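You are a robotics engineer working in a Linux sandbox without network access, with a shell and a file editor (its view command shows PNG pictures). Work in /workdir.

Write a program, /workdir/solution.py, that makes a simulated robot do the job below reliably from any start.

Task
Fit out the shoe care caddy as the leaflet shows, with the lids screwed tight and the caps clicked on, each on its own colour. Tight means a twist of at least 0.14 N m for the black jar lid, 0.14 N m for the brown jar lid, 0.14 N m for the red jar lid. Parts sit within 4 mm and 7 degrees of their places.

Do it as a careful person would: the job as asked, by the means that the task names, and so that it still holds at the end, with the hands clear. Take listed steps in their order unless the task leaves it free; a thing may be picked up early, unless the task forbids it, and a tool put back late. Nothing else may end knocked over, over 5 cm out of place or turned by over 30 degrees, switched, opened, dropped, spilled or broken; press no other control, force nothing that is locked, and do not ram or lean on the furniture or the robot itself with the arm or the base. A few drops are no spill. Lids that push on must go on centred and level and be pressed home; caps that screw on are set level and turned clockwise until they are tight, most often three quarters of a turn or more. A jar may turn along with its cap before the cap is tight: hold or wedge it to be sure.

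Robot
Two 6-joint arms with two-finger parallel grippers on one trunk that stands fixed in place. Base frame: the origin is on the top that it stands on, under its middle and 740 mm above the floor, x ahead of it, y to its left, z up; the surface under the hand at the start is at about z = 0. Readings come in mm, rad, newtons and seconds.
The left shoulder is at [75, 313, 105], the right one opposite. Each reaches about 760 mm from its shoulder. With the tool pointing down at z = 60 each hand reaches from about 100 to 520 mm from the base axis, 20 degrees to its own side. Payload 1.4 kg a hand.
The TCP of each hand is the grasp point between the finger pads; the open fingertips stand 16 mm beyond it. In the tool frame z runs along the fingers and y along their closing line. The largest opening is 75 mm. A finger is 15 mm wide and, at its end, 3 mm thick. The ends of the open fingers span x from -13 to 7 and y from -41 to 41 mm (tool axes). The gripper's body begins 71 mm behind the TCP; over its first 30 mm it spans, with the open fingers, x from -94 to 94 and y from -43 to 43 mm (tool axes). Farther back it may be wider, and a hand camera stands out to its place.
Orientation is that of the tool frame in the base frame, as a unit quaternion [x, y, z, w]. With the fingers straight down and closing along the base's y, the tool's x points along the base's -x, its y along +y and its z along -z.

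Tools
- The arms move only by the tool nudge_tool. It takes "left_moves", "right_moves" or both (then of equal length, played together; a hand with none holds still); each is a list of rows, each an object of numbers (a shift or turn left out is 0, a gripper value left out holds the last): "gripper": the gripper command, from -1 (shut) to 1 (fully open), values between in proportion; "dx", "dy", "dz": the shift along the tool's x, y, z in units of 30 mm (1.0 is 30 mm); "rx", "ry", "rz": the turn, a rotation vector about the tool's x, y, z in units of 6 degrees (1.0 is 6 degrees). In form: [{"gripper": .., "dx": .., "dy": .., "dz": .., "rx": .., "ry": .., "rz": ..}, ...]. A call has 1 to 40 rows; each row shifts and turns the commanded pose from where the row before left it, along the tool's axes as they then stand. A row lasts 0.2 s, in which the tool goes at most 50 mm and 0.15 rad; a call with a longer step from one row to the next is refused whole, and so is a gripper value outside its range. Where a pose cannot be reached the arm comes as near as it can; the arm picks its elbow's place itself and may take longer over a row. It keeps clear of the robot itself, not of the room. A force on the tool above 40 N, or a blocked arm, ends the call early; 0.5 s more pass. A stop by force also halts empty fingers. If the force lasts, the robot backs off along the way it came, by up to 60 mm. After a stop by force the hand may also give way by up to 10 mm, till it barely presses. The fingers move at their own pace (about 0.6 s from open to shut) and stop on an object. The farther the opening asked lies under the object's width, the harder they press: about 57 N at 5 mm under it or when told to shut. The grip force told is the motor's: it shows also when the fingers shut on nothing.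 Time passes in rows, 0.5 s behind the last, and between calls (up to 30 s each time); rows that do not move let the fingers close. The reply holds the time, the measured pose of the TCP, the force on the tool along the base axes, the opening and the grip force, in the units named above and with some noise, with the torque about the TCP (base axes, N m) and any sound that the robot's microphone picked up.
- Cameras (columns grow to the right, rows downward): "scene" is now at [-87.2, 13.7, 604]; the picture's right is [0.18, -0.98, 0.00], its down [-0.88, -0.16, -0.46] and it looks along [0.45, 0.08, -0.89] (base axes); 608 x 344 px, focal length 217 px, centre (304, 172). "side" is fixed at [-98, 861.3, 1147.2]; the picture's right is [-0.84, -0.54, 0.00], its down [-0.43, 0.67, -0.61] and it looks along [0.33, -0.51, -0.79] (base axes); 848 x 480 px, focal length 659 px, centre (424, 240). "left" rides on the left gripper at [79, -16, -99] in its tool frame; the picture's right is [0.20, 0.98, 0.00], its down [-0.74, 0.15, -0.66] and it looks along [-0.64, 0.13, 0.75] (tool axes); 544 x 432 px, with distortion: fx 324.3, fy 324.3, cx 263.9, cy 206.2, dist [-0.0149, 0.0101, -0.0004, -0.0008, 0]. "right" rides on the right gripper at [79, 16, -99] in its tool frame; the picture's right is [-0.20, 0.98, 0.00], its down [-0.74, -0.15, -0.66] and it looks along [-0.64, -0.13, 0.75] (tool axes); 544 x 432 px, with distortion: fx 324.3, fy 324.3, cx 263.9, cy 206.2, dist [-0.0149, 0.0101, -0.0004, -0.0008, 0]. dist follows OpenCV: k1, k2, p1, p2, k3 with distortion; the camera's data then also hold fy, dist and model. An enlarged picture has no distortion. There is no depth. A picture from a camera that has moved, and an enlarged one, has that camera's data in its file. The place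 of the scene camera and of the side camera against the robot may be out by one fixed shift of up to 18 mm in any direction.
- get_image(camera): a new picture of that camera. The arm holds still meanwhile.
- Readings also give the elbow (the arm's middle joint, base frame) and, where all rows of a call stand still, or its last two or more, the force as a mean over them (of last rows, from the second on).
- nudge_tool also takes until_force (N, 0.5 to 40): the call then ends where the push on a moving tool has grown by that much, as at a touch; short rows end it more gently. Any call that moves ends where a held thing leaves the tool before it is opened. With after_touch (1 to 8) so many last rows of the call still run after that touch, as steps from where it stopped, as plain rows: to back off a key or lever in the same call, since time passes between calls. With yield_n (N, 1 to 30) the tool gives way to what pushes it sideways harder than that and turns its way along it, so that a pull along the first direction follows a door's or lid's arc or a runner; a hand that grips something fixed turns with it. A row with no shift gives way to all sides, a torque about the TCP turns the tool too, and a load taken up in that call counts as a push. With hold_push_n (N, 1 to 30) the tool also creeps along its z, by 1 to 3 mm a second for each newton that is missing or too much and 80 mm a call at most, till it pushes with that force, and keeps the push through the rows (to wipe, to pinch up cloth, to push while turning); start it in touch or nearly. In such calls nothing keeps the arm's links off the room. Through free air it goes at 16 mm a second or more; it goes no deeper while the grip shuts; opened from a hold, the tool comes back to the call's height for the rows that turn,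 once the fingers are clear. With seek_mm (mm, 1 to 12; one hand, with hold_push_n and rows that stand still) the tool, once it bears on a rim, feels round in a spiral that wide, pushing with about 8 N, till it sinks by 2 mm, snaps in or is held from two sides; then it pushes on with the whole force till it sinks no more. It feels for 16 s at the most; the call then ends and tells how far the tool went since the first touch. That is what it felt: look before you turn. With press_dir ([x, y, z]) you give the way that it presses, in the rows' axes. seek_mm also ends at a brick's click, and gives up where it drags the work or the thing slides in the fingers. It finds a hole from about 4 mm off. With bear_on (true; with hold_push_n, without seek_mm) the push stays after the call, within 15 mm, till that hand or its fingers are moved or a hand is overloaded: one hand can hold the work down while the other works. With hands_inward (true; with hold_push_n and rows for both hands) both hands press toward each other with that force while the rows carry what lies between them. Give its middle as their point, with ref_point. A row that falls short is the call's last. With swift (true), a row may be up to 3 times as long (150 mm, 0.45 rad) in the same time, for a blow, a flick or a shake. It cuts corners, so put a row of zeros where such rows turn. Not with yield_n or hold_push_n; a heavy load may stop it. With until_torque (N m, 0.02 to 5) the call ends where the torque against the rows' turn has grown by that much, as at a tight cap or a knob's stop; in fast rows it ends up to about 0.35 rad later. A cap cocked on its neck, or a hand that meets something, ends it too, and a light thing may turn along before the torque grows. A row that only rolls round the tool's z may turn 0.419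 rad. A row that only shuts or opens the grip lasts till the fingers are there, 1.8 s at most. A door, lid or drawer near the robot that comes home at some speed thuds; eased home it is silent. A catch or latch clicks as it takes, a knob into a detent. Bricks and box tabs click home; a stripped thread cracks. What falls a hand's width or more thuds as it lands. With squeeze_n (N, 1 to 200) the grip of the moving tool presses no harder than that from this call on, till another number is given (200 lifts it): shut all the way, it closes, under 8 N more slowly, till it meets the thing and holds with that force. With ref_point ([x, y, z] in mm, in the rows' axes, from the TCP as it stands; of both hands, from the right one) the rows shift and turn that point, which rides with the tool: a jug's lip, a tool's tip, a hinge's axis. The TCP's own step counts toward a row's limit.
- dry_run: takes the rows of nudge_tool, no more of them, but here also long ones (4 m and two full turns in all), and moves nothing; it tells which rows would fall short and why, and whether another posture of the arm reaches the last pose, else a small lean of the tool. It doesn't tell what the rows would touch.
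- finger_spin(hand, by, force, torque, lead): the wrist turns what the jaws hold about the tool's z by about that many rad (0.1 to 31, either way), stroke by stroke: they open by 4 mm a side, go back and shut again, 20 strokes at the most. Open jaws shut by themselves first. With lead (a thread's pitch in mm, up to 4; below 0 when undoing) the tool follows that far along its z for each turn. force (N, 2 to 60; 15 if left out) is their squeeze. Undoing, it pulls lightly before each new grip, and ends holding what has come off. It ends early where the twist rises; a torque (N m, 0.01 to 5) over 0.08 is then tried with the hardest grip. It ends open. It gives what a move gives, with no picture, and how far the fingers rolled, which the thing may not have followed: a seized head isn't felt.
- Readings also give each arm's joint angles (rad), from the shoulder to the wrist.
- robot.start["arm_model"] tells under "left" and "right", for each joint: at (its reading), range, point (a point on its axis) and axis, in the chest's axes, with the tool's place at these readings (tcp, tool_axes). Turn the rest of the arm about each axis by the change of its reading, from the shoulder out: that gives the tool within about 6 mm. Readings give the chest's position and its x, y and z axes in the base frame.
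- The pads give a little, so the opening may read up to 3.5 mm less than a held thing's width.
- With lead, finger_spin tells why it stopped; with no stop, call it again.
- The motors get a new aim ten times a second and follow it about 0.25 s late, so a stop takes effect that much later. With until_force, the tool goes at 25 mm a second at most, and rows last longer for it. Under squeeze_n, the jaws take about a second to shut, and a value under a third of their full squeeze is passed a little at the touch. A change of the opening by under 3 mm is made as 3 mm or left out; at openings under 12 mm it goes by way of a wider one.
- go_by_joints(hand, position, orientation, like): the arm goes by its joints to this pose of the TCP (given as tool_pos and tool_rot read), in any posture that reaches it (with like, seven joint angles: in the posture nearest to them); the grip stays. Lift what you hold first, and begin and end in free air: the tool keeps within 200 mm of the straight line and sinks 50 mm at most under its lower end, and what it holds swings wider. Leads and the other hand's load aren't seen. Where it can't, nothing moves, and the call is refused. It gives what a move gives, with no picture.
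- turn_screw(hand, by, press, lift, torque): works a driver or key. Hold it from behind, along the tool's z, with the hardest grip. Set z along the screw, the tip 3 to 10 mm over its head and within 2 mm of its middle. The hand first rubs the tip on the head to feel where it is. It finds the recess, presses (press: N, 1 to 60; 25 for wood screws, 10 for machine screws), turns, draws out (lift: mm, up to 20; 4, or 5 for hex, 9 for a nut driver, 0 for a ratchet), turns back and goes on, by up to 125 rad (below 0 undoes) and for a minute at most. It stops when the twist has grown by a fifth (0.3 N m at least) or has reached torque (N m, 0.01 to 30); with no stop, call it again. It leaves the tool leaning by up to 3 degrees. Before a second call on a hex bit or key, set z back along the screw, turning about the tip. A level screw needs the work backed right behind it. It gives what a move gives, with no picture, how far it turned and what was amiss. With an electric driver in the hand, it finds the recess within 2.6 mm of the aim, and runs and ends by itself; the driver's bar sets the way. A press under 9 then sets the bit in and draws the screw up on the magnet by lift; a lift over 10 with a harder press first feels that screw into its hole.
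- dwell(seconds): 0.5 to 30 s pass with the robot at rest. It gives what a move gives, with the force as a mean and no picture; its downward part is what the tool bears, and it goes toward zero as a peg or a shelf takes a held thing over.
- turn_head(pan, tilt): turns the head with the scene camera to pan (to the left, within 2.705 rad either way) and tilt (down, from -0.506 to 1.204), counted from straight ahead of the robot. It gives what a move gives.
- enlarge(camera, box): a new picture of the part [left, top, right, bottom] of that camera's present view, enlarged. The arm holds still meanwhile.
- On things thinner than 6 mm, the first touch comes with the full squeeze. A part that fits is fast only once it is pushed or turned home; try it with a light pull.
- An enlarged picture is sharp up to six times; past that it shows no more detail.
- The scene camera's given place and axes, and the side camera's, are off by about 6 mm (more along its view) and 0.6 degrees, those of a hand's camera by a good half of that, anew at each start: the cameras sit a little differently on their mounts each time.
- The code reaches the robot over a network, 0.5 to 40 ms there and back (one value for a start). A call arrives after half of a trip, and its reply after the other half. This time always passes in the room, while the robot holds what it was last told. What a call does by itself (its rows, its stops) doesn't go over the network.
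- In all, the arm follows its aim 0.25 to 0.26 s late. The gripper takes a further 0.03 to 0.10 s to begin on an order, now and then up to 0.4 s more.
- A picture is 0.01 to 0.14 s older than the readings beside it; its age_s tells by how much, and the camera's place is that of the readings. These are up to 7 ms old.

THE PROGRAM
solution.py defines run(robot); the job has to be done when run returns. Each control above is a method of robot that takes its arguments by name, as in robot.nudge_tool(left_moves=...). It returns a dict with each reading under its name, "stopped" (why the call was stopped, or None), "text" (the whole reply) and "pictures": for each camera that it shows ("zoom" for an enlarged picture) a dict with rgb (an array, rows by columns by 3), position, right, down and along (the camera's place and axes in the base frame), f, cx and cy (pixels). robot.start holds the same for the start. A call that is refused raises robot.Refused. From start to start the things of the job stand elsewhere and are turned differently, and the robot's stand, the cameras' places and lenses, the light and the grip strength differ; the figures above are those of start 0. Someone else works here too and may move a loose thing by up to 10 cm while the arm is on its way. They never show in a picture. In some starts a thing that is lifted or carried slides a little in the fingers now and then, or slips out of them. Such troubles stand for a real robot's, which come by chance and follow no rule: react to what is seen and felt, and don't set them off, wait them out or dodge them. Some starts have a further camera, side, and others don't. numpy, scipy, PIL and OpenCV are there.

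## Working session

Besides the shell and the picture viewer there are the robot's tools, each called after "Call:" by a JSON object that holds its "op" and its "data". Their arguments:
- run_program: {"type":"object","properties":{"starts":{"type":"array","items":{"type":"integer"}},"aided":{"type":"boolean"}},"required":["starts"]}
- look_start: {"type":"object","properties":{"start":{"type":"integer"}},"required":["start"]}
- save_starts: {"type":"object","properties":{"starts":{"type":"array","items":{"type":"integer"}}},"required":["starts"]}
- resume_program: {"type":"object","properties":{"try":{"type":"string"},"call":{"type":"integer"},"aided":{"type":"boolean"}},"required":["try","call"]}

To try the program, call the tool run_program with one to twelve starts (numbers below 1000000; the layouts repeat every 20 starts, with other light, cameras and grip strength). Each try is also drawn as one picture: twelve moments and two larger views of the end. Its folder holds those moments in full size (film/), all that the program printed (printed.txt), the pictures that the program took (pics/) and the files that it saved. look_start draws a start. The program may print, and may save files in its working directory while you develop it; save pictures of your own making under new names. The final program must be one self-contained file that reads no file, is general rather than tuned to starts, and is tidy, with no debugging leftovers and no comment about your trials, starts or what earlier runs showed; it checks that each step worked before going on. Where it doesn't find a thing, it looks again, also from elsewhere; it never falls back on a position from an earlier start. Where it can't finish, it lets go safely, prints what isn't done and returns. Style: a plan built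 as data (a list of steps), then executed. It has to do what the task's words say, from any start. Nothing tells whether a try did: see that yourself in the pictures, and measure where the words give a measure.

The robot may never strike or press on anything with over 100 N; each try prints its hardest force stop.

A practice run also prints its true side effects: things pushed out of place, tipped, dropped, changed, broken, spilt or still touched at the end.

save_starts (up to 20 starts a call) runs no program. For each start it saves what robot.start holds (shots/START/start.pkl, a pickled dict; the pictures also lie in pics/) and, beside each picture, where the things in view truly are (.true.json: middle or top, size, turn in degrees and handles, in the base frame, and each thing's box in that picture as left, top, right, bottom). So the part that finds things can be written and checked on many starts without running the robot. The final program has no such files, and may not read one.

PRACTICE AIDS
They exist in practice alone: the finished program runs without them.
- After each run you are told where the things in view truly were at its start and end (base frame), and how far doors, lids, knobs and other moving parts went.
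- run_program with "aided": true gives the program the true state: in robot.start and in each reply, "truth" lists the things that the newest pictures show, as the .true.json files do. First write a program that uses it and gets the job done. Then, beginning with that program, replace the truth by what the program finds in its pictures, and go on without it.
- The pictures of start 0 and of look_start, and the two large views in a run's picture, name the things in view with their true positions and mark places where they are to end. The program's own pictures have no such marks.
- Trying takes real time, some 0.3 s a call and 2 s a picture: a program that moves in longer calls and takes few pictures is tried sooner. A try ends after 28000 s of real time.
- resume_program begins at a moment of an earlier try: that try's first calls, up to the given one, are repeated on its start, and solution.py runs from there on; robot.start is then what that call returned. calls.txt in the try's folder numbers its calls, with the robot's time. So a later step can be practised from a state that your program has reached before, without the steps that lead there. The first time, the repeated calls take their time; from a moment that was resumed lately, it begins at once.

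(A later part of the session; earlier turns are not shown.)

```bash
cd /workdir/dev; cat planning.py rig.py
```

```text
from parts import *

# ---------------------------------------------------------------- planning

LEEWAY = 16.0  # the least clearance on the way
STAND = Shape(tubes=[(0, 0, 0, 55, 0, 70, DARK), (-20, 0, 0, 45, 70, 300, DARK), (-60, 0, 0, 60, 300, 600, DARK)],
              vague=[(box(15, 105, s * 195, s * 405, 0, 10), DARK) for s in BOTH], step=FAR)


@lru_cache(maxsize=None)
def gripper_skin(opening):
    """Points on the fingers and balls that fill the gripper: x, y, z and radius."""
    balls = [(x, y, -83, 12) for x in (-82, -63, -44, -25, -6) for y in (-33, -11, 11, 33)]
    balls += [(-44, 0, z, 36) for z in (-118, -150)] + [(x, 0, -110, 14) for x in (5, 30, 55)] + [(79, 0, -104, 30)]
    for z in np.linspace(FINGER[0, 0], FINGER[-1, 0], 14):
        x0, x1, inner, outer = (np.interp(-z, -FINGER[:, 0], column) for column in FINGER.T[1:])
        for s in BOTH:
            balls += [(x, s * (opening / 2 + outer), z, 0) for x in np.linspace(x0, x1, int((x1 - x0) / 9) + 2)]
            balls += [(x, s * (opening / 2 + inner), z, 0) for x in (x0, x1)]
    return np.array(balls, float)


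def arm_skin(arm, q, opening, load=None):
    """The balls that fill the arm at these readings; load is a part and its pose in the hand."""
    tool, points, spins = chain(arm.hand, arm.actual(q))
    hand = gripper_skin(round(opening))
    elbow, knuckle, wrist = points[2:5]
    balls = [np.c_[apply(tool, hand[:, :3]), hand[:, 3]],
             np.c_[[wrist, wrist + 55 * spins[4], knuckle, 0.7 * knuckle + 0.3 * elbow], [42, 38, 50, 42]]]
    if load:
        balls.append(np.c_[apply(tool @ load[1], load[0].skin), np.zeros(len(load[0].skin))])
    return np.vstack(balls)


def clearances(balls, bodies):
    """The gap between the balls and the table, and each body that is near them."""
    gaps = [(balls[:, 2] - balls[:, 3]).min()]
    for shape, frame in bodies:
        local = (balls[:, :3] - frame[:3, 3]) @ frame[:3, :3]
        near = np.maximum(shape.low - local, local - shape.high).max(1) < balls[:, 3] + 25
        if near.any():
            gaps.append((shape.distance(local[near]) - balls[near, 3]).min())
    return np.array(gaps)


def own_room(hand, q):
    """The gap between the hand and the upper arm or its foot."""
    tool, points, _ = chain(hand, q)
    balls, gaps = apply(tool, [(79, -16 * SIDE[hand], -119), (-36, 0, -54)]), []
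    for a, b, girth in ((points[1], points[2], 0), (points[0] * [1, 1, 0], points[0], 10)):
        share = np.clip((balls - a) @ (b - a) / ((b - a) @ (b - a)), 0, 1)
        gaps.append(np.linalg.norm(balls - a - share[:, None] * (b - a), axis=1) - [66, 112] - girth)
    return np.min(gaps)


def awkwardness(arm, q):
    """A cost for joint angles; infinite when they are out of reach."""
    if slack(q) < 0.03:
        return np.inf
    room = own_room(arm.hand, q) if q[2] > 1.8 else FAR
    if room < 11:
        return np.inf
    return (2 * np.exp(-slack(q) / 0.08) + 4 * np.exp(-(q[2] - LOW[2]) / 0.25) + 8 * np.exp(-room / 12)
            + 0.4 * q[4] ** 2 + 0.1 * q[5] ** 2)


@dataclass
class Stance:
    """Where the tool is as it takes or sets down a part, and the ways there."""
    rest: np.ndarray  # the part's pose
    tool: np.ndarray
    back: np.ndarray  # the open hand, drawn back
    lifted: np.ndarray  # the hand with the part lifted clear
    cost: float
    sweep: float = 0.0  # how far the hand can turn a lid from here


@dataclass
class Leg:
    """One carry of a part, from a stance to a stance."""
    arm: Arm
    hold: np.ndarray  # the part's pose in the hand
    source: Stance
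    target: Stance
    cost: float
    base: Thing = None  # what the part is set on; None for the table
    seat: np.ndarray = None  # its pose there
    strain: tuple = (0.0, 0.0, 0.0)  # on the seat: the hand's turn, its push, and a correction of that


def holds(part, lying):
    """The poses that a part may have in the hand, with their costs, the best first."""
    tilts = range(-170, 181, 10) if lying else range(-20, 51, 10)
    found = [(0.3 * rank + min(((tilt - 15) / 35) ** 2, 1.5), inv(pose([x, 0, z], tool_axes(0, deg(tilt))) @ pose(-PAD)))
             for rank, (x, z) in enumerate(part.kind.spots) for tilt in tilts]
    return sorted(found, key=lambda entry: entry[0])


def twins(part, rest):
    """The poses in which a part looks the same and can be taken with a level grip."""
    if not part.kind.round:
        return [rest, rest @ pose(rotation=rot("z", np.pi))]
    if abs(rest[2, 2]) > 0.7:
        level, turns = -np.arctan2(rest[1, 0], rest[0, 0]) * np.sign(rest[2, 2]), np.arange(36) * 10
    else:
        level, turns = np.arctan2(rest[2, 1], rest[2, 0]), (0, 180, 12, -12, 168, 192)
    return [rest @ pose(rotation=rot("z", level + deg(turn))) for turn in turns]


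def stand_off(part, hold):
    """How far the hand draws back for its fingertips to clear the part."""
    points = apply(hold, part.skin)
    return float(np.clip(32 - points[np.abs(points[:, 0]) < 30, 2].min(), 40, 75))


class Planner:
    """Finds grasps and ways for one part among the bodies around it."""

    def __init__(self, part, bodies, room=2.0):
        self.part, self.bodies, self.memory = part, [*bodies, (STAND, np.eye(4))], {}
        self.room = room  # the least clearance at a grasp

    def crowding(self, arm, tool, opening, extra=()):
        """A cost for how near the hand comes to other things; infinite when it touches."""
        gaps = clearances(arm_skin(arm, arm.joints_for(tool), opening), [*self.bodies, *extra])
        return np.inf if gaps.min() < self.room else float(np.sum(4 * np.exp(-gaps / 4)))

    def options(self, arm, hold, rest, rise):
        """The stances for each twin of the pose, with only the cost of their joint angles."""
        back = pose([0, 0, -stand_off(self.part, hold)])
        for twin in twins(self.part, rest):
            tool = twin @ inv(hold)
            stance = Stance(twin, tool, tool @ back, shifted(tool, rise * UP), np.inf)
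            if tool[2, 2] < 0.35:
                stance.cost = awkwardness(arm, arm.joints_for(tool))
            if stance.cost < np.inf:
                ends = (awkwardness(arm, arm.joints_for(end)) for end in (stance.back, stance.lifted))
                stance.cost = max(stance.cost, *ends)
            yield stance

    def stance(self, arm, hold, rest, rise, margin, near=None):
        """The best stance at a pose of the part, or None; margin is the fingers' gap
        to the part when open, and near is a pose of the tool to keep close to."""
        options = [s for s in self.options(arm, hold, rest, rise) if s.cost < np.inf]
        for stance in options:
            stance.cost += 0 if near is None else 3 * gap(stance.tool, near)[1]
        best, opening = None, self.part.kind.width + 2 * margin
        for stance in sorted(options, key=lambda s: s.cost):
            if best and stance.cost >= best.cost:
                break
            stance.cost += self.crowding(arm, stance.tool, opening, [(self.part.shape, stance.rest)])
            if stance.cost < (best.cost if best else np.inf):
                ways = (blend(stance.tool, stance.back, 0.4), stance.back, blend(stance.tool, stance.lifted, 0.5),
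                        stance.lifted)
                stance.cost += max(self.crowding(arm, tool, opening) for tool in ways)
            if stance.cost < (best.cost if best else np.inf):
                best = stance
        return best

    def turning_stance(self, arm, hold, rest, rise, margin):
        """The stance from which the hand can turn a lid farthest clockwise, or None."""
        options, opening = list(self.options(arm, hold, rest, rise)), self.part.kind.width + 2 * margin
        for stance in options:
            if stance.cost < np.inf:
                stance.cost += self.crowding(arm, stance.tool, opening)
        best, best_cost = None, np.inf
        for first, stance in enumerate(options):
            for count in range(2, 10):
                costs = [options[first - k].cost for k in range(count + 1)]
                cost = 0.5 * (max(costs) + np.mean(costs)) + 14 / count
                if cost < best_cost and self.crowding(arm, stance.back, opening) < np.inf:
                    best, best_cost = replace(stance, cost=cost, sweep=deg(10 * count)), cost
        return best

    def leg(self, arms, start, goal, lying=False, bound=np.inf):
        """The best carry between two sites, or None.  A site gives the stance for an arm and a hold."""
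        best = None
        for arm in arms:
            for number, (cost, hold) in enumerate(holds(self.part, lying)):
                stances = []
                for site in (goal, start):
                    if cost < bound:
                        key = (site, arm.hand, lying, number)
                        if key not in self.memory:
                            self.memory[key] = site(arm, hold)
                        stances.append(self.memory[key])
                        cost += stances[-1].cost if stances[-1] else np.inf
                if cost < bound and self.way(arm, arm.joints_for(stances[1].lifted), arm.joints_for(stances[0].lifted),
                                             self.part.kind.width, (self.part, hold)):
                    best, bound = Leg(arm, hold, stances[1], stances[0], cost), cost
        return best

    def ladder(self, arm, q, opening, load):
        """Joint angles that climb from q, tipping the hand outward only as far as it has to."""
        def room(joints):
            return clearances(arm_skin(arm, joints, opening, load), self.bodies).min()

        rungs, rooms = [q], [room(q)]
        for _ in range(16):
            tool = arm.tool_at(rungs[-1])
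            pivot = apply(tool, load[1][:3, 3] if load else [0, 0, 16])
            swing, options = rot("z", rungs[-1][0]), []
            for tip, inward in ((0, 0), (4, 0), (0, 8), (8, 0), (4, 8), (12, 0), (8, 12), (0, -8), (8, -8), (4, -20)):
                turn = expm(-deg(tip) * swing[:, 1])
                joints = arm.joints_for(pose(pivot + 14 * UP - inward * swing[:, 0] + turn @ (tool[:3, 3] - pivot),
                                             turn @ tool[:3, :3]))
                if (slack(joints) >= min(0.05, slack(rungs[-1])) and joints[2] > min(0.6, rungs[-1][2] - 0.01)
                        and own_room(arm.hand, joints) >= min(15, own_room(arm.hand, rungs[-1]))):
                    options.append((room(joints), joints))
                    if options[-1][0] >= min(rooms[-1] - 0.5, LEEWAY):
                        break
            best = max(options, key=lambda entry: entry[0], default=(-np.inf, None))
            if best[0] < min(rooms[-1] - 0.5, 4.0):
                break
            rooms.append(best[0])
            rungs.append(best[1])
        return rungs, rooms

    def free(self, arm, a, b, opening, load, leeway):
        count = int(np.abs((b - a) * [500, 500, 400, 280, 220, 160]).max() / 18) + 2
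        probes = (a + (b - a) * (k + 1) / count for k in np.argsort(np.arange(1, count) * 0.618 % 1))
        return all(clearances(arm_skin(arm, q, opening, load), self.bodies).min() >= leeway and own_room(arm.hand, q) > 8
                   for q in probes)

    def way(self, arm, start, goal, opening, load=None):
        """Joint angles to pass from start to goal, or None."""
        (up, up_rooms), (down, down_rooms) = (self.ladder(arm, q, opening, load) for q in (start, goal))
        pairs = [(i, j) for i in range(len(up)) for j in range(len(down)) if min(up_rooms[i], down_rooms[j]) >= LEEWAY]
        pairs.sort(key=lambda pair: sum(pair) + 0.5 * max(pair))
        for i, j in pairs[:40:2] + pairs[40::6] + pairs[-1:]:
            if self.free(arm, up[i], down[j], opening, load, LEEWAY):
                return up[:i + 1] + down[j::-1]
        for i, j in pairs[-1:]:
            high = np.array([(up[i][0] + down[j][0]) / 2, 0.0, 1.3, 0.9, 0.0, (up[i][5] + down[j][5]) / 2])
            if all(self.free(arm, q, high, opening, load, LEEWAY) for q in (up[i], down[j])):
                return up[:i + 1] + [high] + down[j::-1]
        return None
from planning import *
from devlog import *  # dev

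# --------------------------------------------------------------------- rig


class Trouble(Exception):
    """A step did not go as expected."""


def rows_between(poses):
    """The rows of nudge_tool that lead from each pose to the next."""
    twists = [twist_of(a, b) / np.repeat([30.0, deg(6)], 3) for a, b in zip(poses, poses[1:])]
    return [dict(zip(("dx", "dy", "dz", "rx", "ry", "rz"), map(float, twist))) for twist in twists]


def eased(place, pace):
    """Poses along place(0..1) that start and stop gently, at most pace mm apart."""
    probes = [place(share) for share in np.linspace(0, 1, 7)]
    length = 6 * max(max(d, 330 * a) for d, a in map(gap, probes, probes[1:])) / pace
    count = int(np.ceil(length + min(2.0, 0.5 * length) + 1e-6))
    speeds = np.minimum(np.minimum(np.arange(count), np.arange(count)[::-1]) + 1, 3)
    return [place(share) for share in np.cumsum(speeds) / speeds.sum()]


class Rig:
    """The robot with its cameras, and what is known of the things around it."""

    def __init__(self, robot):
        self.robot, self.belief, self.things = robot, Belief(), {}
        self.arms = [Arm(self.belief, hand) for hand in SIDE]
        self.head = Node(self.belief, np.eye(4), np.zeros((6, 6)))
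        self.wide, self.snaps = None, 0
        for arm in self.arms:
            arm.read(robot.start)
            arm.aimed = arm.reading

    def call(self, control, **arguments):
        reply = getattr(self.robot, control)(**arguments)
        for arm in self.arms:
            arm.read(reply)
        self.snaps += "snap" in reply["text"].partition("heard:")[2].partition("\n")[0]
        log_call(self, control, arguments, reply)  # dev
        return reply

    # ---- moving

    def nudge(self, arm, poses, grip=None, touch=False, **options):
        """One call that leads the arm's reading through these poses; grip is an opening in mm.
        In touch with something, the arm is meant to lag behind its aim."""
        rows = rows_between([arm.aimed, *poses]) or [{}]
        if grip is not None:
            rows[0]["gripper"] = float(np.clip(grip / 37.5 - 1, -1, 1))
        reply = self.call("nudge_tool", **{arm.hand + "_moves": rows}, **options)
        log_spring(arm, [] if reply["stopped"] else poses)  # dev
        if reply["stopped"] or "hold_push_n" in options:
            arm.aimed = arm.reading
        elif poses:
            scatter = 0.3 + max(np.multiply(gap(arm.aimed, poses[-1]), [1, 300])) / 150
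            arm.aimed = blend(poses[-1], arm.reading, 0.0 if touch else min(scatter, 1.0))
        if arm.load and not arm.load.fills(arm.opening):
            part, arm.load = arm.load, None
            part.put(part.frame, part.spread(10, 10))
            part.known = False
            raise Trouble(f"the {part.name} slipped out of the fingers")
        return reply

    def follow(self, arm, stations, grip=None, pace=40.0):
        """Pass through these joint angles in free air."""
        poses = []
        for a, b in zip([arm.q, *stations], stations):
            poses += eased(lambda share: forward(arm.hand, a + share * (b - a)), pace)
        for first in range(0, len(poses), 40):
            stopped = self.nudge(arm, poses[first:first + 40], grip)["stopped"]
            if stopped:
                raise Trouble(f"the {arm.hand} arm was stopped on its way: {stopped}")

    def aim(self, arm, tool):
        """What the arm reads when its tool truly has this pose."""
        q = arm.joints_for(tool)
        if slack(q) < -0.02:
            raise Trouble(f"the {arm.hand} arm can't reach there")
        return forward(arm.hand, q)

    def glide(self, arm, tool, pace=12.0, grip=None, **options):
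        """Take the tool along a straight line to a pose."""
        start = arm.frame @ inv(arm.reading) @ arm.aimed
        poses = eased(lambda share: self.aim(arm, blend(start, tool, share)), max(pace, gap(start, tool)[0] / 30))
        return self.nudge(arm, poses, grip, **options)

    def grip(self, arm, opening, **options):
        return self.nudge(arm, [], opening, **options)

    # ---- looking

    def bodies(self, *without):
        """The shapes and poses of all that is known, but for the given things and arms."""
        found = [(thing.shape, thing.frame) for thing in self.things.values()
                 if thing.known and getattr(thing.parent, "known", True) and thing not in without]
        for arm in self.arms:
            found += [] if arm in without else [(arm.shape, arm.frame), *arm.links()]
        return found

    def view_of(self, camera, picture):
        view = View(picture, camera.frame)
        view.camera = camera
        balance(view, self.bodies())
        log_view(self, view, picture)  # dev
        return view

    def hand_view(self, arm):
        return self.view_of(arm.camera, self.robot.get_image(camera=arm.hand)["pictures"][arm.hand])

    def head_view(self, point, focal):
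        """An enlarged view from the head around a point in the room."""
        self.wide.frame = self.head.frame
        half = self.wide.size / 2 * self.wide.f / focal
        middle = np.clip(self.wide.project(point), half, self.wide.size - half)
        reply = self.robot.enlarge(camera="scene", box=[*map(float, middle - half), *map(float, middle + half)])
        return self.view_of(self.head, reply["pictures"]["zoom"])

    def fit(self, view, thing, doubt=0.0):
        """Fit a thing in a view, starting from the belief with some more doubt."""
        view.frame, frame = view.camera.frame, thing.frame
        riders = [other for other in self.things.values() if other.done and other.parent is thing]
        spread, others = self.belief.relative(view.camera, thing)[2] + doubt, self.bodies(thing, *riders)

        def edges_at(place):
            return outline(view, thing.shape, place, others, [(rider.shape, rider.local) for rider in riders])

        points, tangents = edges_at(frame)[:2]
        if len(points) < 8:
            return Fit(frame, np.zeros((6, 6)))
        scale = view.f * np.mean(1 / np.linalg.norm(apply(frame, points) - view.frame[:3, 3], axis=1))
        if scale > 1.2 * thing.finest:
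            view, scale = view.shrunk(scale / thing.finest), thing.finest
        jacobian = edge_geometry(view, frame, points, tangents)[2]
        blur = np.sqrt(np.mean(np.sum(jacobian @ spread * jacobian, 1)))
        fit = align(view, edges_at, frame, frame, spread, (5, 3, 2, 2)) if blur < 3.5 else Fit(frame, np.zeros((6, 6)))
        if fit.merit < (0.75 if blur < 2.5 else 0.85) and blur > 1.0:
            searched = search(view, edges_at, frame, spread)
            fit = searched if searched.merit > fit.merit + 0.02 and searched.hits > fit.hits else fit
        fit.good = fit.merit > 0.5 and fit.count >= min(15 + 4 * blur, 150)
        # Neighbouring edges share their errors, so many count little more than a few.
        fit.trust = min(40 / max(fit.count, 40) * 0.5 / (0.25 + (0.25 * scale) ** 2), 1.0)
        log_fit(self, view, thing, fit, blur, spread)  # dev
        return fit

    def accept(self, view, thing, fit):
        """Correct the belief by a fit."""
        self.belief.absorb(view.camera, thing, inv(view.camera.frame) @ fit.frame, fit.information, fit.trust)

    def sight(self, view, thing, doubt=None):
        """Look for a thing where it should be, and take in what is seen."""
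        fit = self.fit(view, thing, 0.0 if doubt is None else doubt)
        if fit.good:
            if doubt is not None:
                thing.loosen(doubt)
            self.accept(view, thing, fit)
        return fit
```

```bash
cd /workdir/dev; cat survey.py belief.py
```

```text
from rig import *

# ------------------------------------------------------------------ survey

def in_axes(frame, spread):
    """A covariance given in the room's axes, in those of a frame."""
    turn = np.kron(np.eye(2), frame[:3, :3].T)
    return turn @ spread @ turn.T


def on_table(thing, frame):
    """The nearest pose flat on the table, and how unsure that is."""
    flat = pose([*frame[:2, 3], 0], rot("z", np.arctan2(frame[1, 0], frame[0, 0])))
    return flat, spread_of([10, 10, 0.2], [0.03, 0.03, 4])


def headings(angles):
    return [rot("z", deg(angle)) for angle in angles]


# The things that stand about: name, shape, the middle and the radius of the part
# of the table to search first, and the headings to try.
FURNISHINGS = [
    ("caddy", caddy_shape(), (310, 60), 220, headings(range(0, 180, 10))),
    ("rack", rack_shape(), (420, 400), 200, headings(range(-110, -69, 5))),
    ("mat", mat_shape(), (330, -230), 200, headings(range(-16, 17, 8))),
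    ("low tub", tub_shape(152.4, 82.7, 51.4, 40, (25, 75, 160)), (340, -480), 140, headings(range(-16, 17, 8))),
    ("high tub", tub_shape(145, 115, 103, 95, (185, 115, 135)), (330, 670), 140, headings(range(-12, 13, 6))),
    ("leaflet", leaflet_shape(), (470, 80), 140, headings(range(-6, 7, 6))),
]
TILES = [(x, y) for y in (-280, 50, 380) for x in (390, 215)]  # enlarged head views that cover the table


class Survey(Rig):
    """Finds the things on the table, and finds out how the cameras and arms sit."""

    def poised(self, arm, swing, radius, height):
        place = np.array([60, 300 * SIDE[arm.hand], height]) + radius * rot("z", swing)[:, 0]
        return inverse(arm.hand, pose(place, tool_axes(swing, deg(25))))

    def parking(self, arm):
        return self.poised(arm, SIDE[arm.hand] * deg(95), 400, 240)

    def travel(self, arm, goal, grip=None):
        """Take the hand and its load to these joint angles, round what is in the way."""
        load = arm.load and (arm.load, arm.load.local)
        planner = Planner(arm.load, self.bodies(arm, arm.load))
        stations = planner.way(arm, arm.q, goal, max(arm.opening, grip or 0), load)
        if stations is None:
            raise Trouble(f"there is no free way for the {arm.hand} arm")
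        self.follow(arm, stations[1:] or [goal], grip)

    def park(self, arm):
        if np.abs(arm.q - self.parking(arm)).max() > 0.2:
            self.travel(arm, self.parking(arm))

    def wake(self):
        """Raise the arms out of the head's view, and see how each camera sits over its fingers."""
        for arm in self.arms:
            self.sight(self.view_of(arm.camera, self.robot.start["pictures"][arm.hand]), arm)
            rungs = Planner(None, []).ladder(arm, arm.q, arm.opening, None)[0]
            self.follow(arm, [*rungs[1:9], self.poised(arm, arm.q[0], 330, 240), self.parking(arm)])
        self.call("turn_head", pan=0.0, tilt=1.0)
        picture = self.robot.get_image(camera="scene")["pictures"]["scene"]
        self.head.put(View(picture).told, spread_of(11, 0.6))
        self.wide = self.view_of(self.head, picture)

    def judge(self, view, thing, frame, settle):
        """Try a thing near a pose: how well it fits the view (0 to 1), and where.
        settle gives the nearest pose in which it can rest, and how unsure that is."""
        score, thing.known = 0.0, True
        for _ in range(2):
            thing.put(*settle(thing, frame))
            fit = self.fit(view, thing)
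            score, frame = fit.share * colour_fit(view, thing.shape, fit.frame, self.bodies(thing)), fit.frame
            if fit.count < 15 or score < 0.15:
                break
        thing.known = False
        return score * min(fit.count / (15 + 0.1 * len(thing.shape.points)), 1), frame

    def adopt(self, view, thing, frame, settle):
        """Take a thing as found; where it stands on the table tells nothing about the camera."""
        thing.put(*settle(thing, frame))
        thing.known = True
        fit = self.fit(view, thing)
        thing.loosen(in_axes(thing.frame, spread_of([100, 100, 0], 0)))
        self.accept(view, thing, fit)

    def find_furnishing(self, thing, middle, radius, axes):
        view, thing.known = self.wide, False
        view.frame = self.head.frame
        frames = scan(view, thing.shape, [pose([*middle, 0], turn) for turn in axes], self.bodies(), radius, 8, 3)
        if frames:
            view = self.head_view(frames[0][:3, 3] if thing.name == "leaflet" else apply(frames[0], thing.shape.middle), 500)
        if thing.name == "caddy":
            frames += [frame @ pose(rotation=rot("z", np.pi)) for frame in frames]
        trials = [self.judge(view, thing, frame, on_table) for frame in frames]
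        log('furnishing', thing.name, [(round(s, 2), f[:2, 3].round()) for s, f in trials])  # dev
        score, frame = max(trials, key=lambda trial: trial[0], default=(0, None))
        if score > 0.15:
            self.adopt(view, thing, frame, on_table)
        return thing.known

    def terrain(self, points):
        """The height of the top under each point, and how far that is from changing."""
        level, margin = np.zeros(len(points)), np.full(len(points), FAR)
        for mat in (self.things["mat"], self.things["rack"]):
            if mat.known:
                local = apply(inv(mat.frame), points)
                beyond = np.maximum(mat.shape.low - local, local - mat.shape.high)[:, :2].max(1)
                level[beyond < 0], margin = MAT_TOP, np.minimum(margin, np.abs(beyond))
        return level, margin

    def level_under(self, part, frame):
        """The height of the top that a loose part rests on; None if it is astride a mat's edge."""
        level, margin = self.terrain(apply(frame, np.vstack([part.shape.middle, *part.shape.corners])))
        return MAT_TOP if level[0] and margin[0] > 4 else 0.0 if not level.any() and margin.min() > 2 else None

    def settled(self, part, frame):
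        """The nearest pose in which a part can rest, and how unsure that is."""
        level, middle = self.level_under(part, frame), apply(frame, part.shape.middle)[:2]
        if level is None:
            corners = apply(frame, np.vstack(part.shape.corners))
            rest, room = shifted(frame, (self.terrain(corners)[0] - corners[:, 2]).max() * UP), spread_of([5, 5, 1], 8)
        else:
            axes = min((a for attitude in part.attitudes() for a in attitude), key=lambda a: -a[2] @ frame[2, :3])
            if part.kind.round and abs(axes[2, 2]) < 0.5:
                flat = rot("z", np.arctan2(frame[0, 2], -frame[1, 2])) @ rot("x", np.pi / 2)
            else:
                sine = np.cross(frame[:3, :3] @ axes[2], UP)
                flat = expm(unit(sine) * np.arcsin(np.linalg.norm(sine))) @ frame[:3, :3]
            rest, room = part.resting(middle, flat, level), spread_of([5, 5, 0.3], [0.1, 0.1, 8])
        keep = np.diag([1, 1, 1, 1, 1, 0.01 if part.kind.round else 1])
        return rest, keep @ in_axes(rest, room) @ keep + spread_of(0.01, 0.001)

    def spot(self, view, part, middle, radius):
        """Search a view for a loose part around a point; True if it is there."""
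        part.known, view.frame = False, view.camera.frame
        best, rivals = (0.36, None), self.bodies()
        for attitude, chance in zip(part.attitudes(), (1.0, 0.95, 0.7)):
            frames = [part.resting(np.array(middle[:2]), axes, MAT_TOP / 2) for axes in attitude]
            free = [frame for frame in scan(view, part.shape, frames, rivals, radius, 4, 20)
                    if view.inside(view.project(apply(frame, part.skin))).all()
                    and clearances(np.c_[apply(frame, part.skin), np.zeros(len(part.skin))], rivals).min() > -7]
            for frame in free[:3]:
                score, frame = self.judge(view, part, frame, self.settled)
                log('   spot', part.name, f'{score:.2f}', frame[:3, 3], frame[2, :3])  # dev
                best = (score * chance, frame) if score * chance > best[0] else best
            if best[0] > (0.8 if part.kind in (BOTTLE, CAP) else 0.5):
                break
        if best[1] is not None:
            self.adopt(view, part, best[1], self.settled)
        return part.known

    def find_parts(self, parts, tiles):
        """Search the table for parts from the head, tile by tile."""
        for part in parts:
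            part.known = False
        for tile in tiles:
            missing = [part for part in parts if not part.known]
            view = missing and self.head_view([*tile, 20], 650)
            for part in missing:
                self.spot(view, part, tile, 260)

    def overlook(self, arm, point, turn, tilt):
        """Joint angles at which the hand's camera looks at a point from well above."""
        away = point[:2] - [60, 300 * SIDE[arm.hand]]
        planner, options = Planner(None, self.bodies(arm)), []
        for extra in range(-30, 41, 10):
            for distance in (290, 330, 370, 420, 470):
                axes = tool_axes(np.arctan2(away[1], away[0]) + deg(turn), deg(tilt + extra))
                camera = pose(rotation=axes) @ arm.camera.local @ pose(rotation=rot("x", -deg(8)))
                q = arm.joints_for(pose(point - distance * camera[:3, 2] - camera[:3, 3], axes))
                cost = awkwardness(arm, q) + abs(extra) / 20 + distance / 200
                if cost < np.inf and clearances(arm_skin(arm, q, 75), planner.bodies).min() > 45:
                    options.append((cost, q))
        return min(options, key=lambda entry: entry[0], default=(None, None))[1]

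    def calibrate(self, arm):
        """Look at known things from a few postures, which shows how the arm's readings are off."""
        landmarks = [self.things[name] for name in ("caddy", "rack", "mat") if self.things[name].known]
        own = self.things["rack" if arm.hand == "left" else "mat"]
        caddy = self.things["caddy"]
        for thing, turn, tilt in ((own, 0, 0), (caddy, 30, -10), (caddy, -30, 10)):
            q = self.overlook(arm, apply(thing.frame, thing.shape.middle), turn, tilt) if thing.known else None
            if q is not None:
                self.travel(arm, q)
                view = self.hand_view(arm)
                self.sight(view, arm)
                for other in sorted(landmarks, key=lambda other: other is not thing):
                    self.sight(view, other)
                log('arm', arm.hand, np.degrees(arm.errors[:9]), arm.errors[9:12])  # dev
        self.park(arm)

    def survey(self):
        for name, shape, *_ in FURNISHINGS:
            self.things[name] = Thing(self.belief, name, shape)
        for step in PLAN:
            self.things[step.name] = Part(self.belief, step)
        parts = [self.things[step.name] for step in PLAN]
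        for part in parts:
            if part.step.racked:
                part.put(pose([*part.step.racked, MAT_TOP]), part.spread([0.6, 0.4, 0.2], 0.5), self.things["rack"])
                part.known = True
        self.wake()
        for name, _, middle, radius, axes in FURNISHINGS:
            thing = self.things[name]
            if not self.find_furnishing(thing, middle, radius, axes) and name in ("caddy", "rack"):
                if not self.find_furnishing(thing, (330, 0), 600, headings(range(0, 360, 10))):
                    raise Trouble(f"the {name} is not to be seen")
        loose = [part for kind in (JAR, BOTTLE, LID, CAP) for part in parts if part.kind is kind]
        self.find_parts(loose, TILES)
        for arm in self.arms:
            self.calibrate(arm)
from models import *
from scipy.linalg import block_diag

# ------------------------------------------------------------------ belief
# The arms' readings, the cameras' places and the things' poses are all a little
# wrong.  One extended Kalman filter corrects them together from the pictures.


def spread_of(shift, turn):
    """Covariance of a twist from its standard deviations in mm and degrees."""
    return np.diag(np.square(np.r_[np.broadcast_to(shift, 3), deg(np.broadcast_to(turn, 3))]))


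class Belief:
    def __init__(self):
        self.cover, self.members = np.zeros((0, 0)), []

    def enrol(self, member, cover):
        member.slot = slice(len(self.cover), len(self.cover) + len(cover))
        self.cover = block_diag(self.cover, cover)
        self.members.append(member)

    def redefine(self, slot, jacobian, noise):
        """The error in slot becomes a linear function of all errors, plus noise."""
        rows = jacobian @ self.cover
        self.cover[slot, :], self.cover[:, slot] = rows, rows.T
        self.cover[slot, slot] = rows @ jacobian.T + noise

    def relative(self, viewer, thing):
        """The thing's pose seen from the viewer, with the Jacobian and covariance of its twist."""
        (eye, eye_jacobian), (frame, jacobian) = viewer.where(), thing.where()
        jacobian = jacobian - adjoint(inv(frame) @ eye) @ eye_jacobian
        return inv(eye) @ frame, jacobian, jacobian @ self.cover @ jacobian.T + spread_of(0.02, 0.005)

    def absorb(self, camera, thing, fitted, information, trust=1.0, with_prior=True):
        """Take in a measured pose; with_prior if it was fitted with the present belief as its prior."""
        expected, _, spread = self.relative(camera, thing)
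        pull = with_prior * trust * np.linalg.solve(spread, twist_of(expected, fitted))
        weight, total = trust * information, np.zeros(len(self.cover))
        for _ in range(3):
            expected, jacobian, spread = self.relative(camera, thing)
            gain = self.cover @ jacobian.T @ np.linalg.inv(np.eye(6) + weight @ spread)
            step = gain @ (weight @ (twist_of(expected, fitted) + jacobian @ total) + pull) - total
            for member in self.members:
                member.correct(step[member.slot])
            total += step
        self.cover -= gain @ weight @ jacobian @ self.cover
        self.cover = (self.cover + self.cover.T) / 2


class Node:
    """An uncertain pose, in the room or riding on a parent."""

    def __init__(self, belief, local, spread, parent=None):
        self.belief, self.local, self.parent = belief, local, parent
        belief.enrol(self, spread)

    @property
    def frame(self):
        return self.local if self.parent is None else self.parent.frame @ self.local

    def where(self):
        """The pose in the room, and how its twist depends on all errors."""
        jacobian = np.zeros((6, len(self.belief.cover)))
        jacobian[:, self.slot] = np.eye(6)
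        if self.parent is None:
            return self.local, jacobian
        base, base_jacobian = self.parent.where()
        return base @ self.local, jacobian + adjoint(inv(self.local)) @ base_jacobian

    def correct(self, step):
        self.local = nudged(self.local, step)

    def loosen(self, spread):
        self.belief.cover[self.slot, self.slot] += spread

    def put(self, local, spread, parent=None):
        """Forget the pose and begin anew."""
        self.local, self.parent = local, parent
        self.belief.redefine(self.slot, np.zeros((6, len(self.belief.cover))), spread)

    def ride(self, parent, spread):
        """Keep the present pose, but go with another parent (None: the room) from now on."""
        local, jacobian = self.where() if parent is None else self.belief.relative(parent, self)[:2]
        self.belief.redefine(self.slot, jacobian, spread)
        self.local, self.parent = local, parent


class Thing(Node):
    finest = 1.3  # px a mm; beyond that the rounding of its edges shows

    def __init__(self, belief, name, shape):
        super().__init__(belief, np.eye(4), np.zeros((6, 6)))
        self.name, self.shape, self.known, self.done = name, shape, False, False


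class Arm:
    """An arm's readings, and a model of how far they are from the truth: an offset
    of each joint, the sag of three joints, and a rest that changes as it moves."""

    REST = spread_of(1.2, 0.25)
    finest = 5.0
    MOUNT = {"left": (-0.59897, -0.48817, 1.30398), "right": (-0.51452, -0.63244, 1.6899)}

    def __init__(self, belief, hand):
        self.belief, self.hand = belief, hand
        self.errors, self.q, self.reading, self.opening, self.load = np.zeros(15), None, None, 75.0, None
        self.aimed = None  # what it would read in free air under its present command
        belief.enrol(self, block_diag(np.diag(deg([3, 3, 3, 3, 3, 4.5, 1, 1, 1]) ** 2), self.REST))
        mount = pose([79.1, -16.4 * SIDE[hand], -98.9], expm(self.MOUNT[hand]))
        self.camera = Node(belief, mount, spread_of([2.5, 2.5, 4.5], 0.3), self)

    def read(self, reply):
        hand, before = self.hand, self.q
        self.reading = pose(reply[hand + "_tool_pos"], Rotation.from_quat(reply[hand + "_tool_rot"]).as_matrix())
        self.opening, self.force = reply[hand + "_grip_width"], np.array(reply[hand + "_force"])
        self.moment, self.squeezing = np.array(reply[hand + "_moment"]), reply[hand + "_finger_force"] > 5
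        self.q = inverse(hand, self.reading)
        if self.q is None:
            self.q = joints_of(hand, reply[hand + "_joint angles"])
        moved = 0.0 if before is None else np.linalg.norm(self.q - before)
        if moved > 0.003:
            keep, rest = 0.985 * np.exp(-moved / 1.2), slice(self.slot.start + 9, self.slot.stop)
            jacobian = keep * np.eye(len(self.belief.cover))[rest]
            self.belief.redefine(rest, jacobian, (1 - keep ** 2) * self.REST)
            self.errors[9:] *= keep

    def bends(self, q):
        """How the true joint angles depend on the offsets and sags."""
        upper, fore, hand = np.sin(q[1]), np.sin(q[1] + q[2] - FORE_BEND), np.sin(q[1] + q[2] + q[3])
        levers = [upper + 0.7 * fore + 0.2 * hand, fore + 0.3 * hand, hand]
        return np.c_[np.eye(6), np.eye(6)[:, 1:4] * levers]

    def actual(self, q):
        return q + self.bends(q) @ self.errors[:9]

    def tool_at(self, q):
        return nudged(forward(self.hand, self.actual(q)), self.errors[9:])

    def joints_for(self, tool):
        """The readings at which the tool truly has this pose, or None."""
        actual = inverse(self.hand, nudged(tool, -self.errors[9:]))
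        if actual is None:
            return None
        return actual - self.bends(actual - self.errors[:6]) @ self.errors[:9]

    @property
    def frame(self):
        return self.tool_at(self.q)

    def where(self):
        frame = self.frame
        _, points, spins = chain(self.hand, self.actual(self.q))
        by_joint = np.vstack([(np.cross(spins, frame[:3, 3] - points) @ frame[:3, :3]).T, (spins @ frame[:3, :3]).T])
        jacobian = np.zeros((6, len(self.belief.cover)))
        jacobian[:, self.slot] = np.c_[by_joint @ self.bends(self.q), np.eye(6)]
        return frame, jacobian

    def correct(self, step):
        self.errors += step

    @property
    def shape(self):
        return gripper_shape(round(self.opening * 2) / 2)

    def links(self):
        """Rough bodies for the upper arm, the forearm and the wrist."""
        _, points, spins = chain(self.hand, self.actual(self.q))
        ways = unit(np.diff(points[1:5], axis=0))
        return [(shape, pose(point, np.array([np.cross(spins[1], way), spins[1], way]).T))
                for shape, point, way in zip(LINKS, points[1:], ways)]
```

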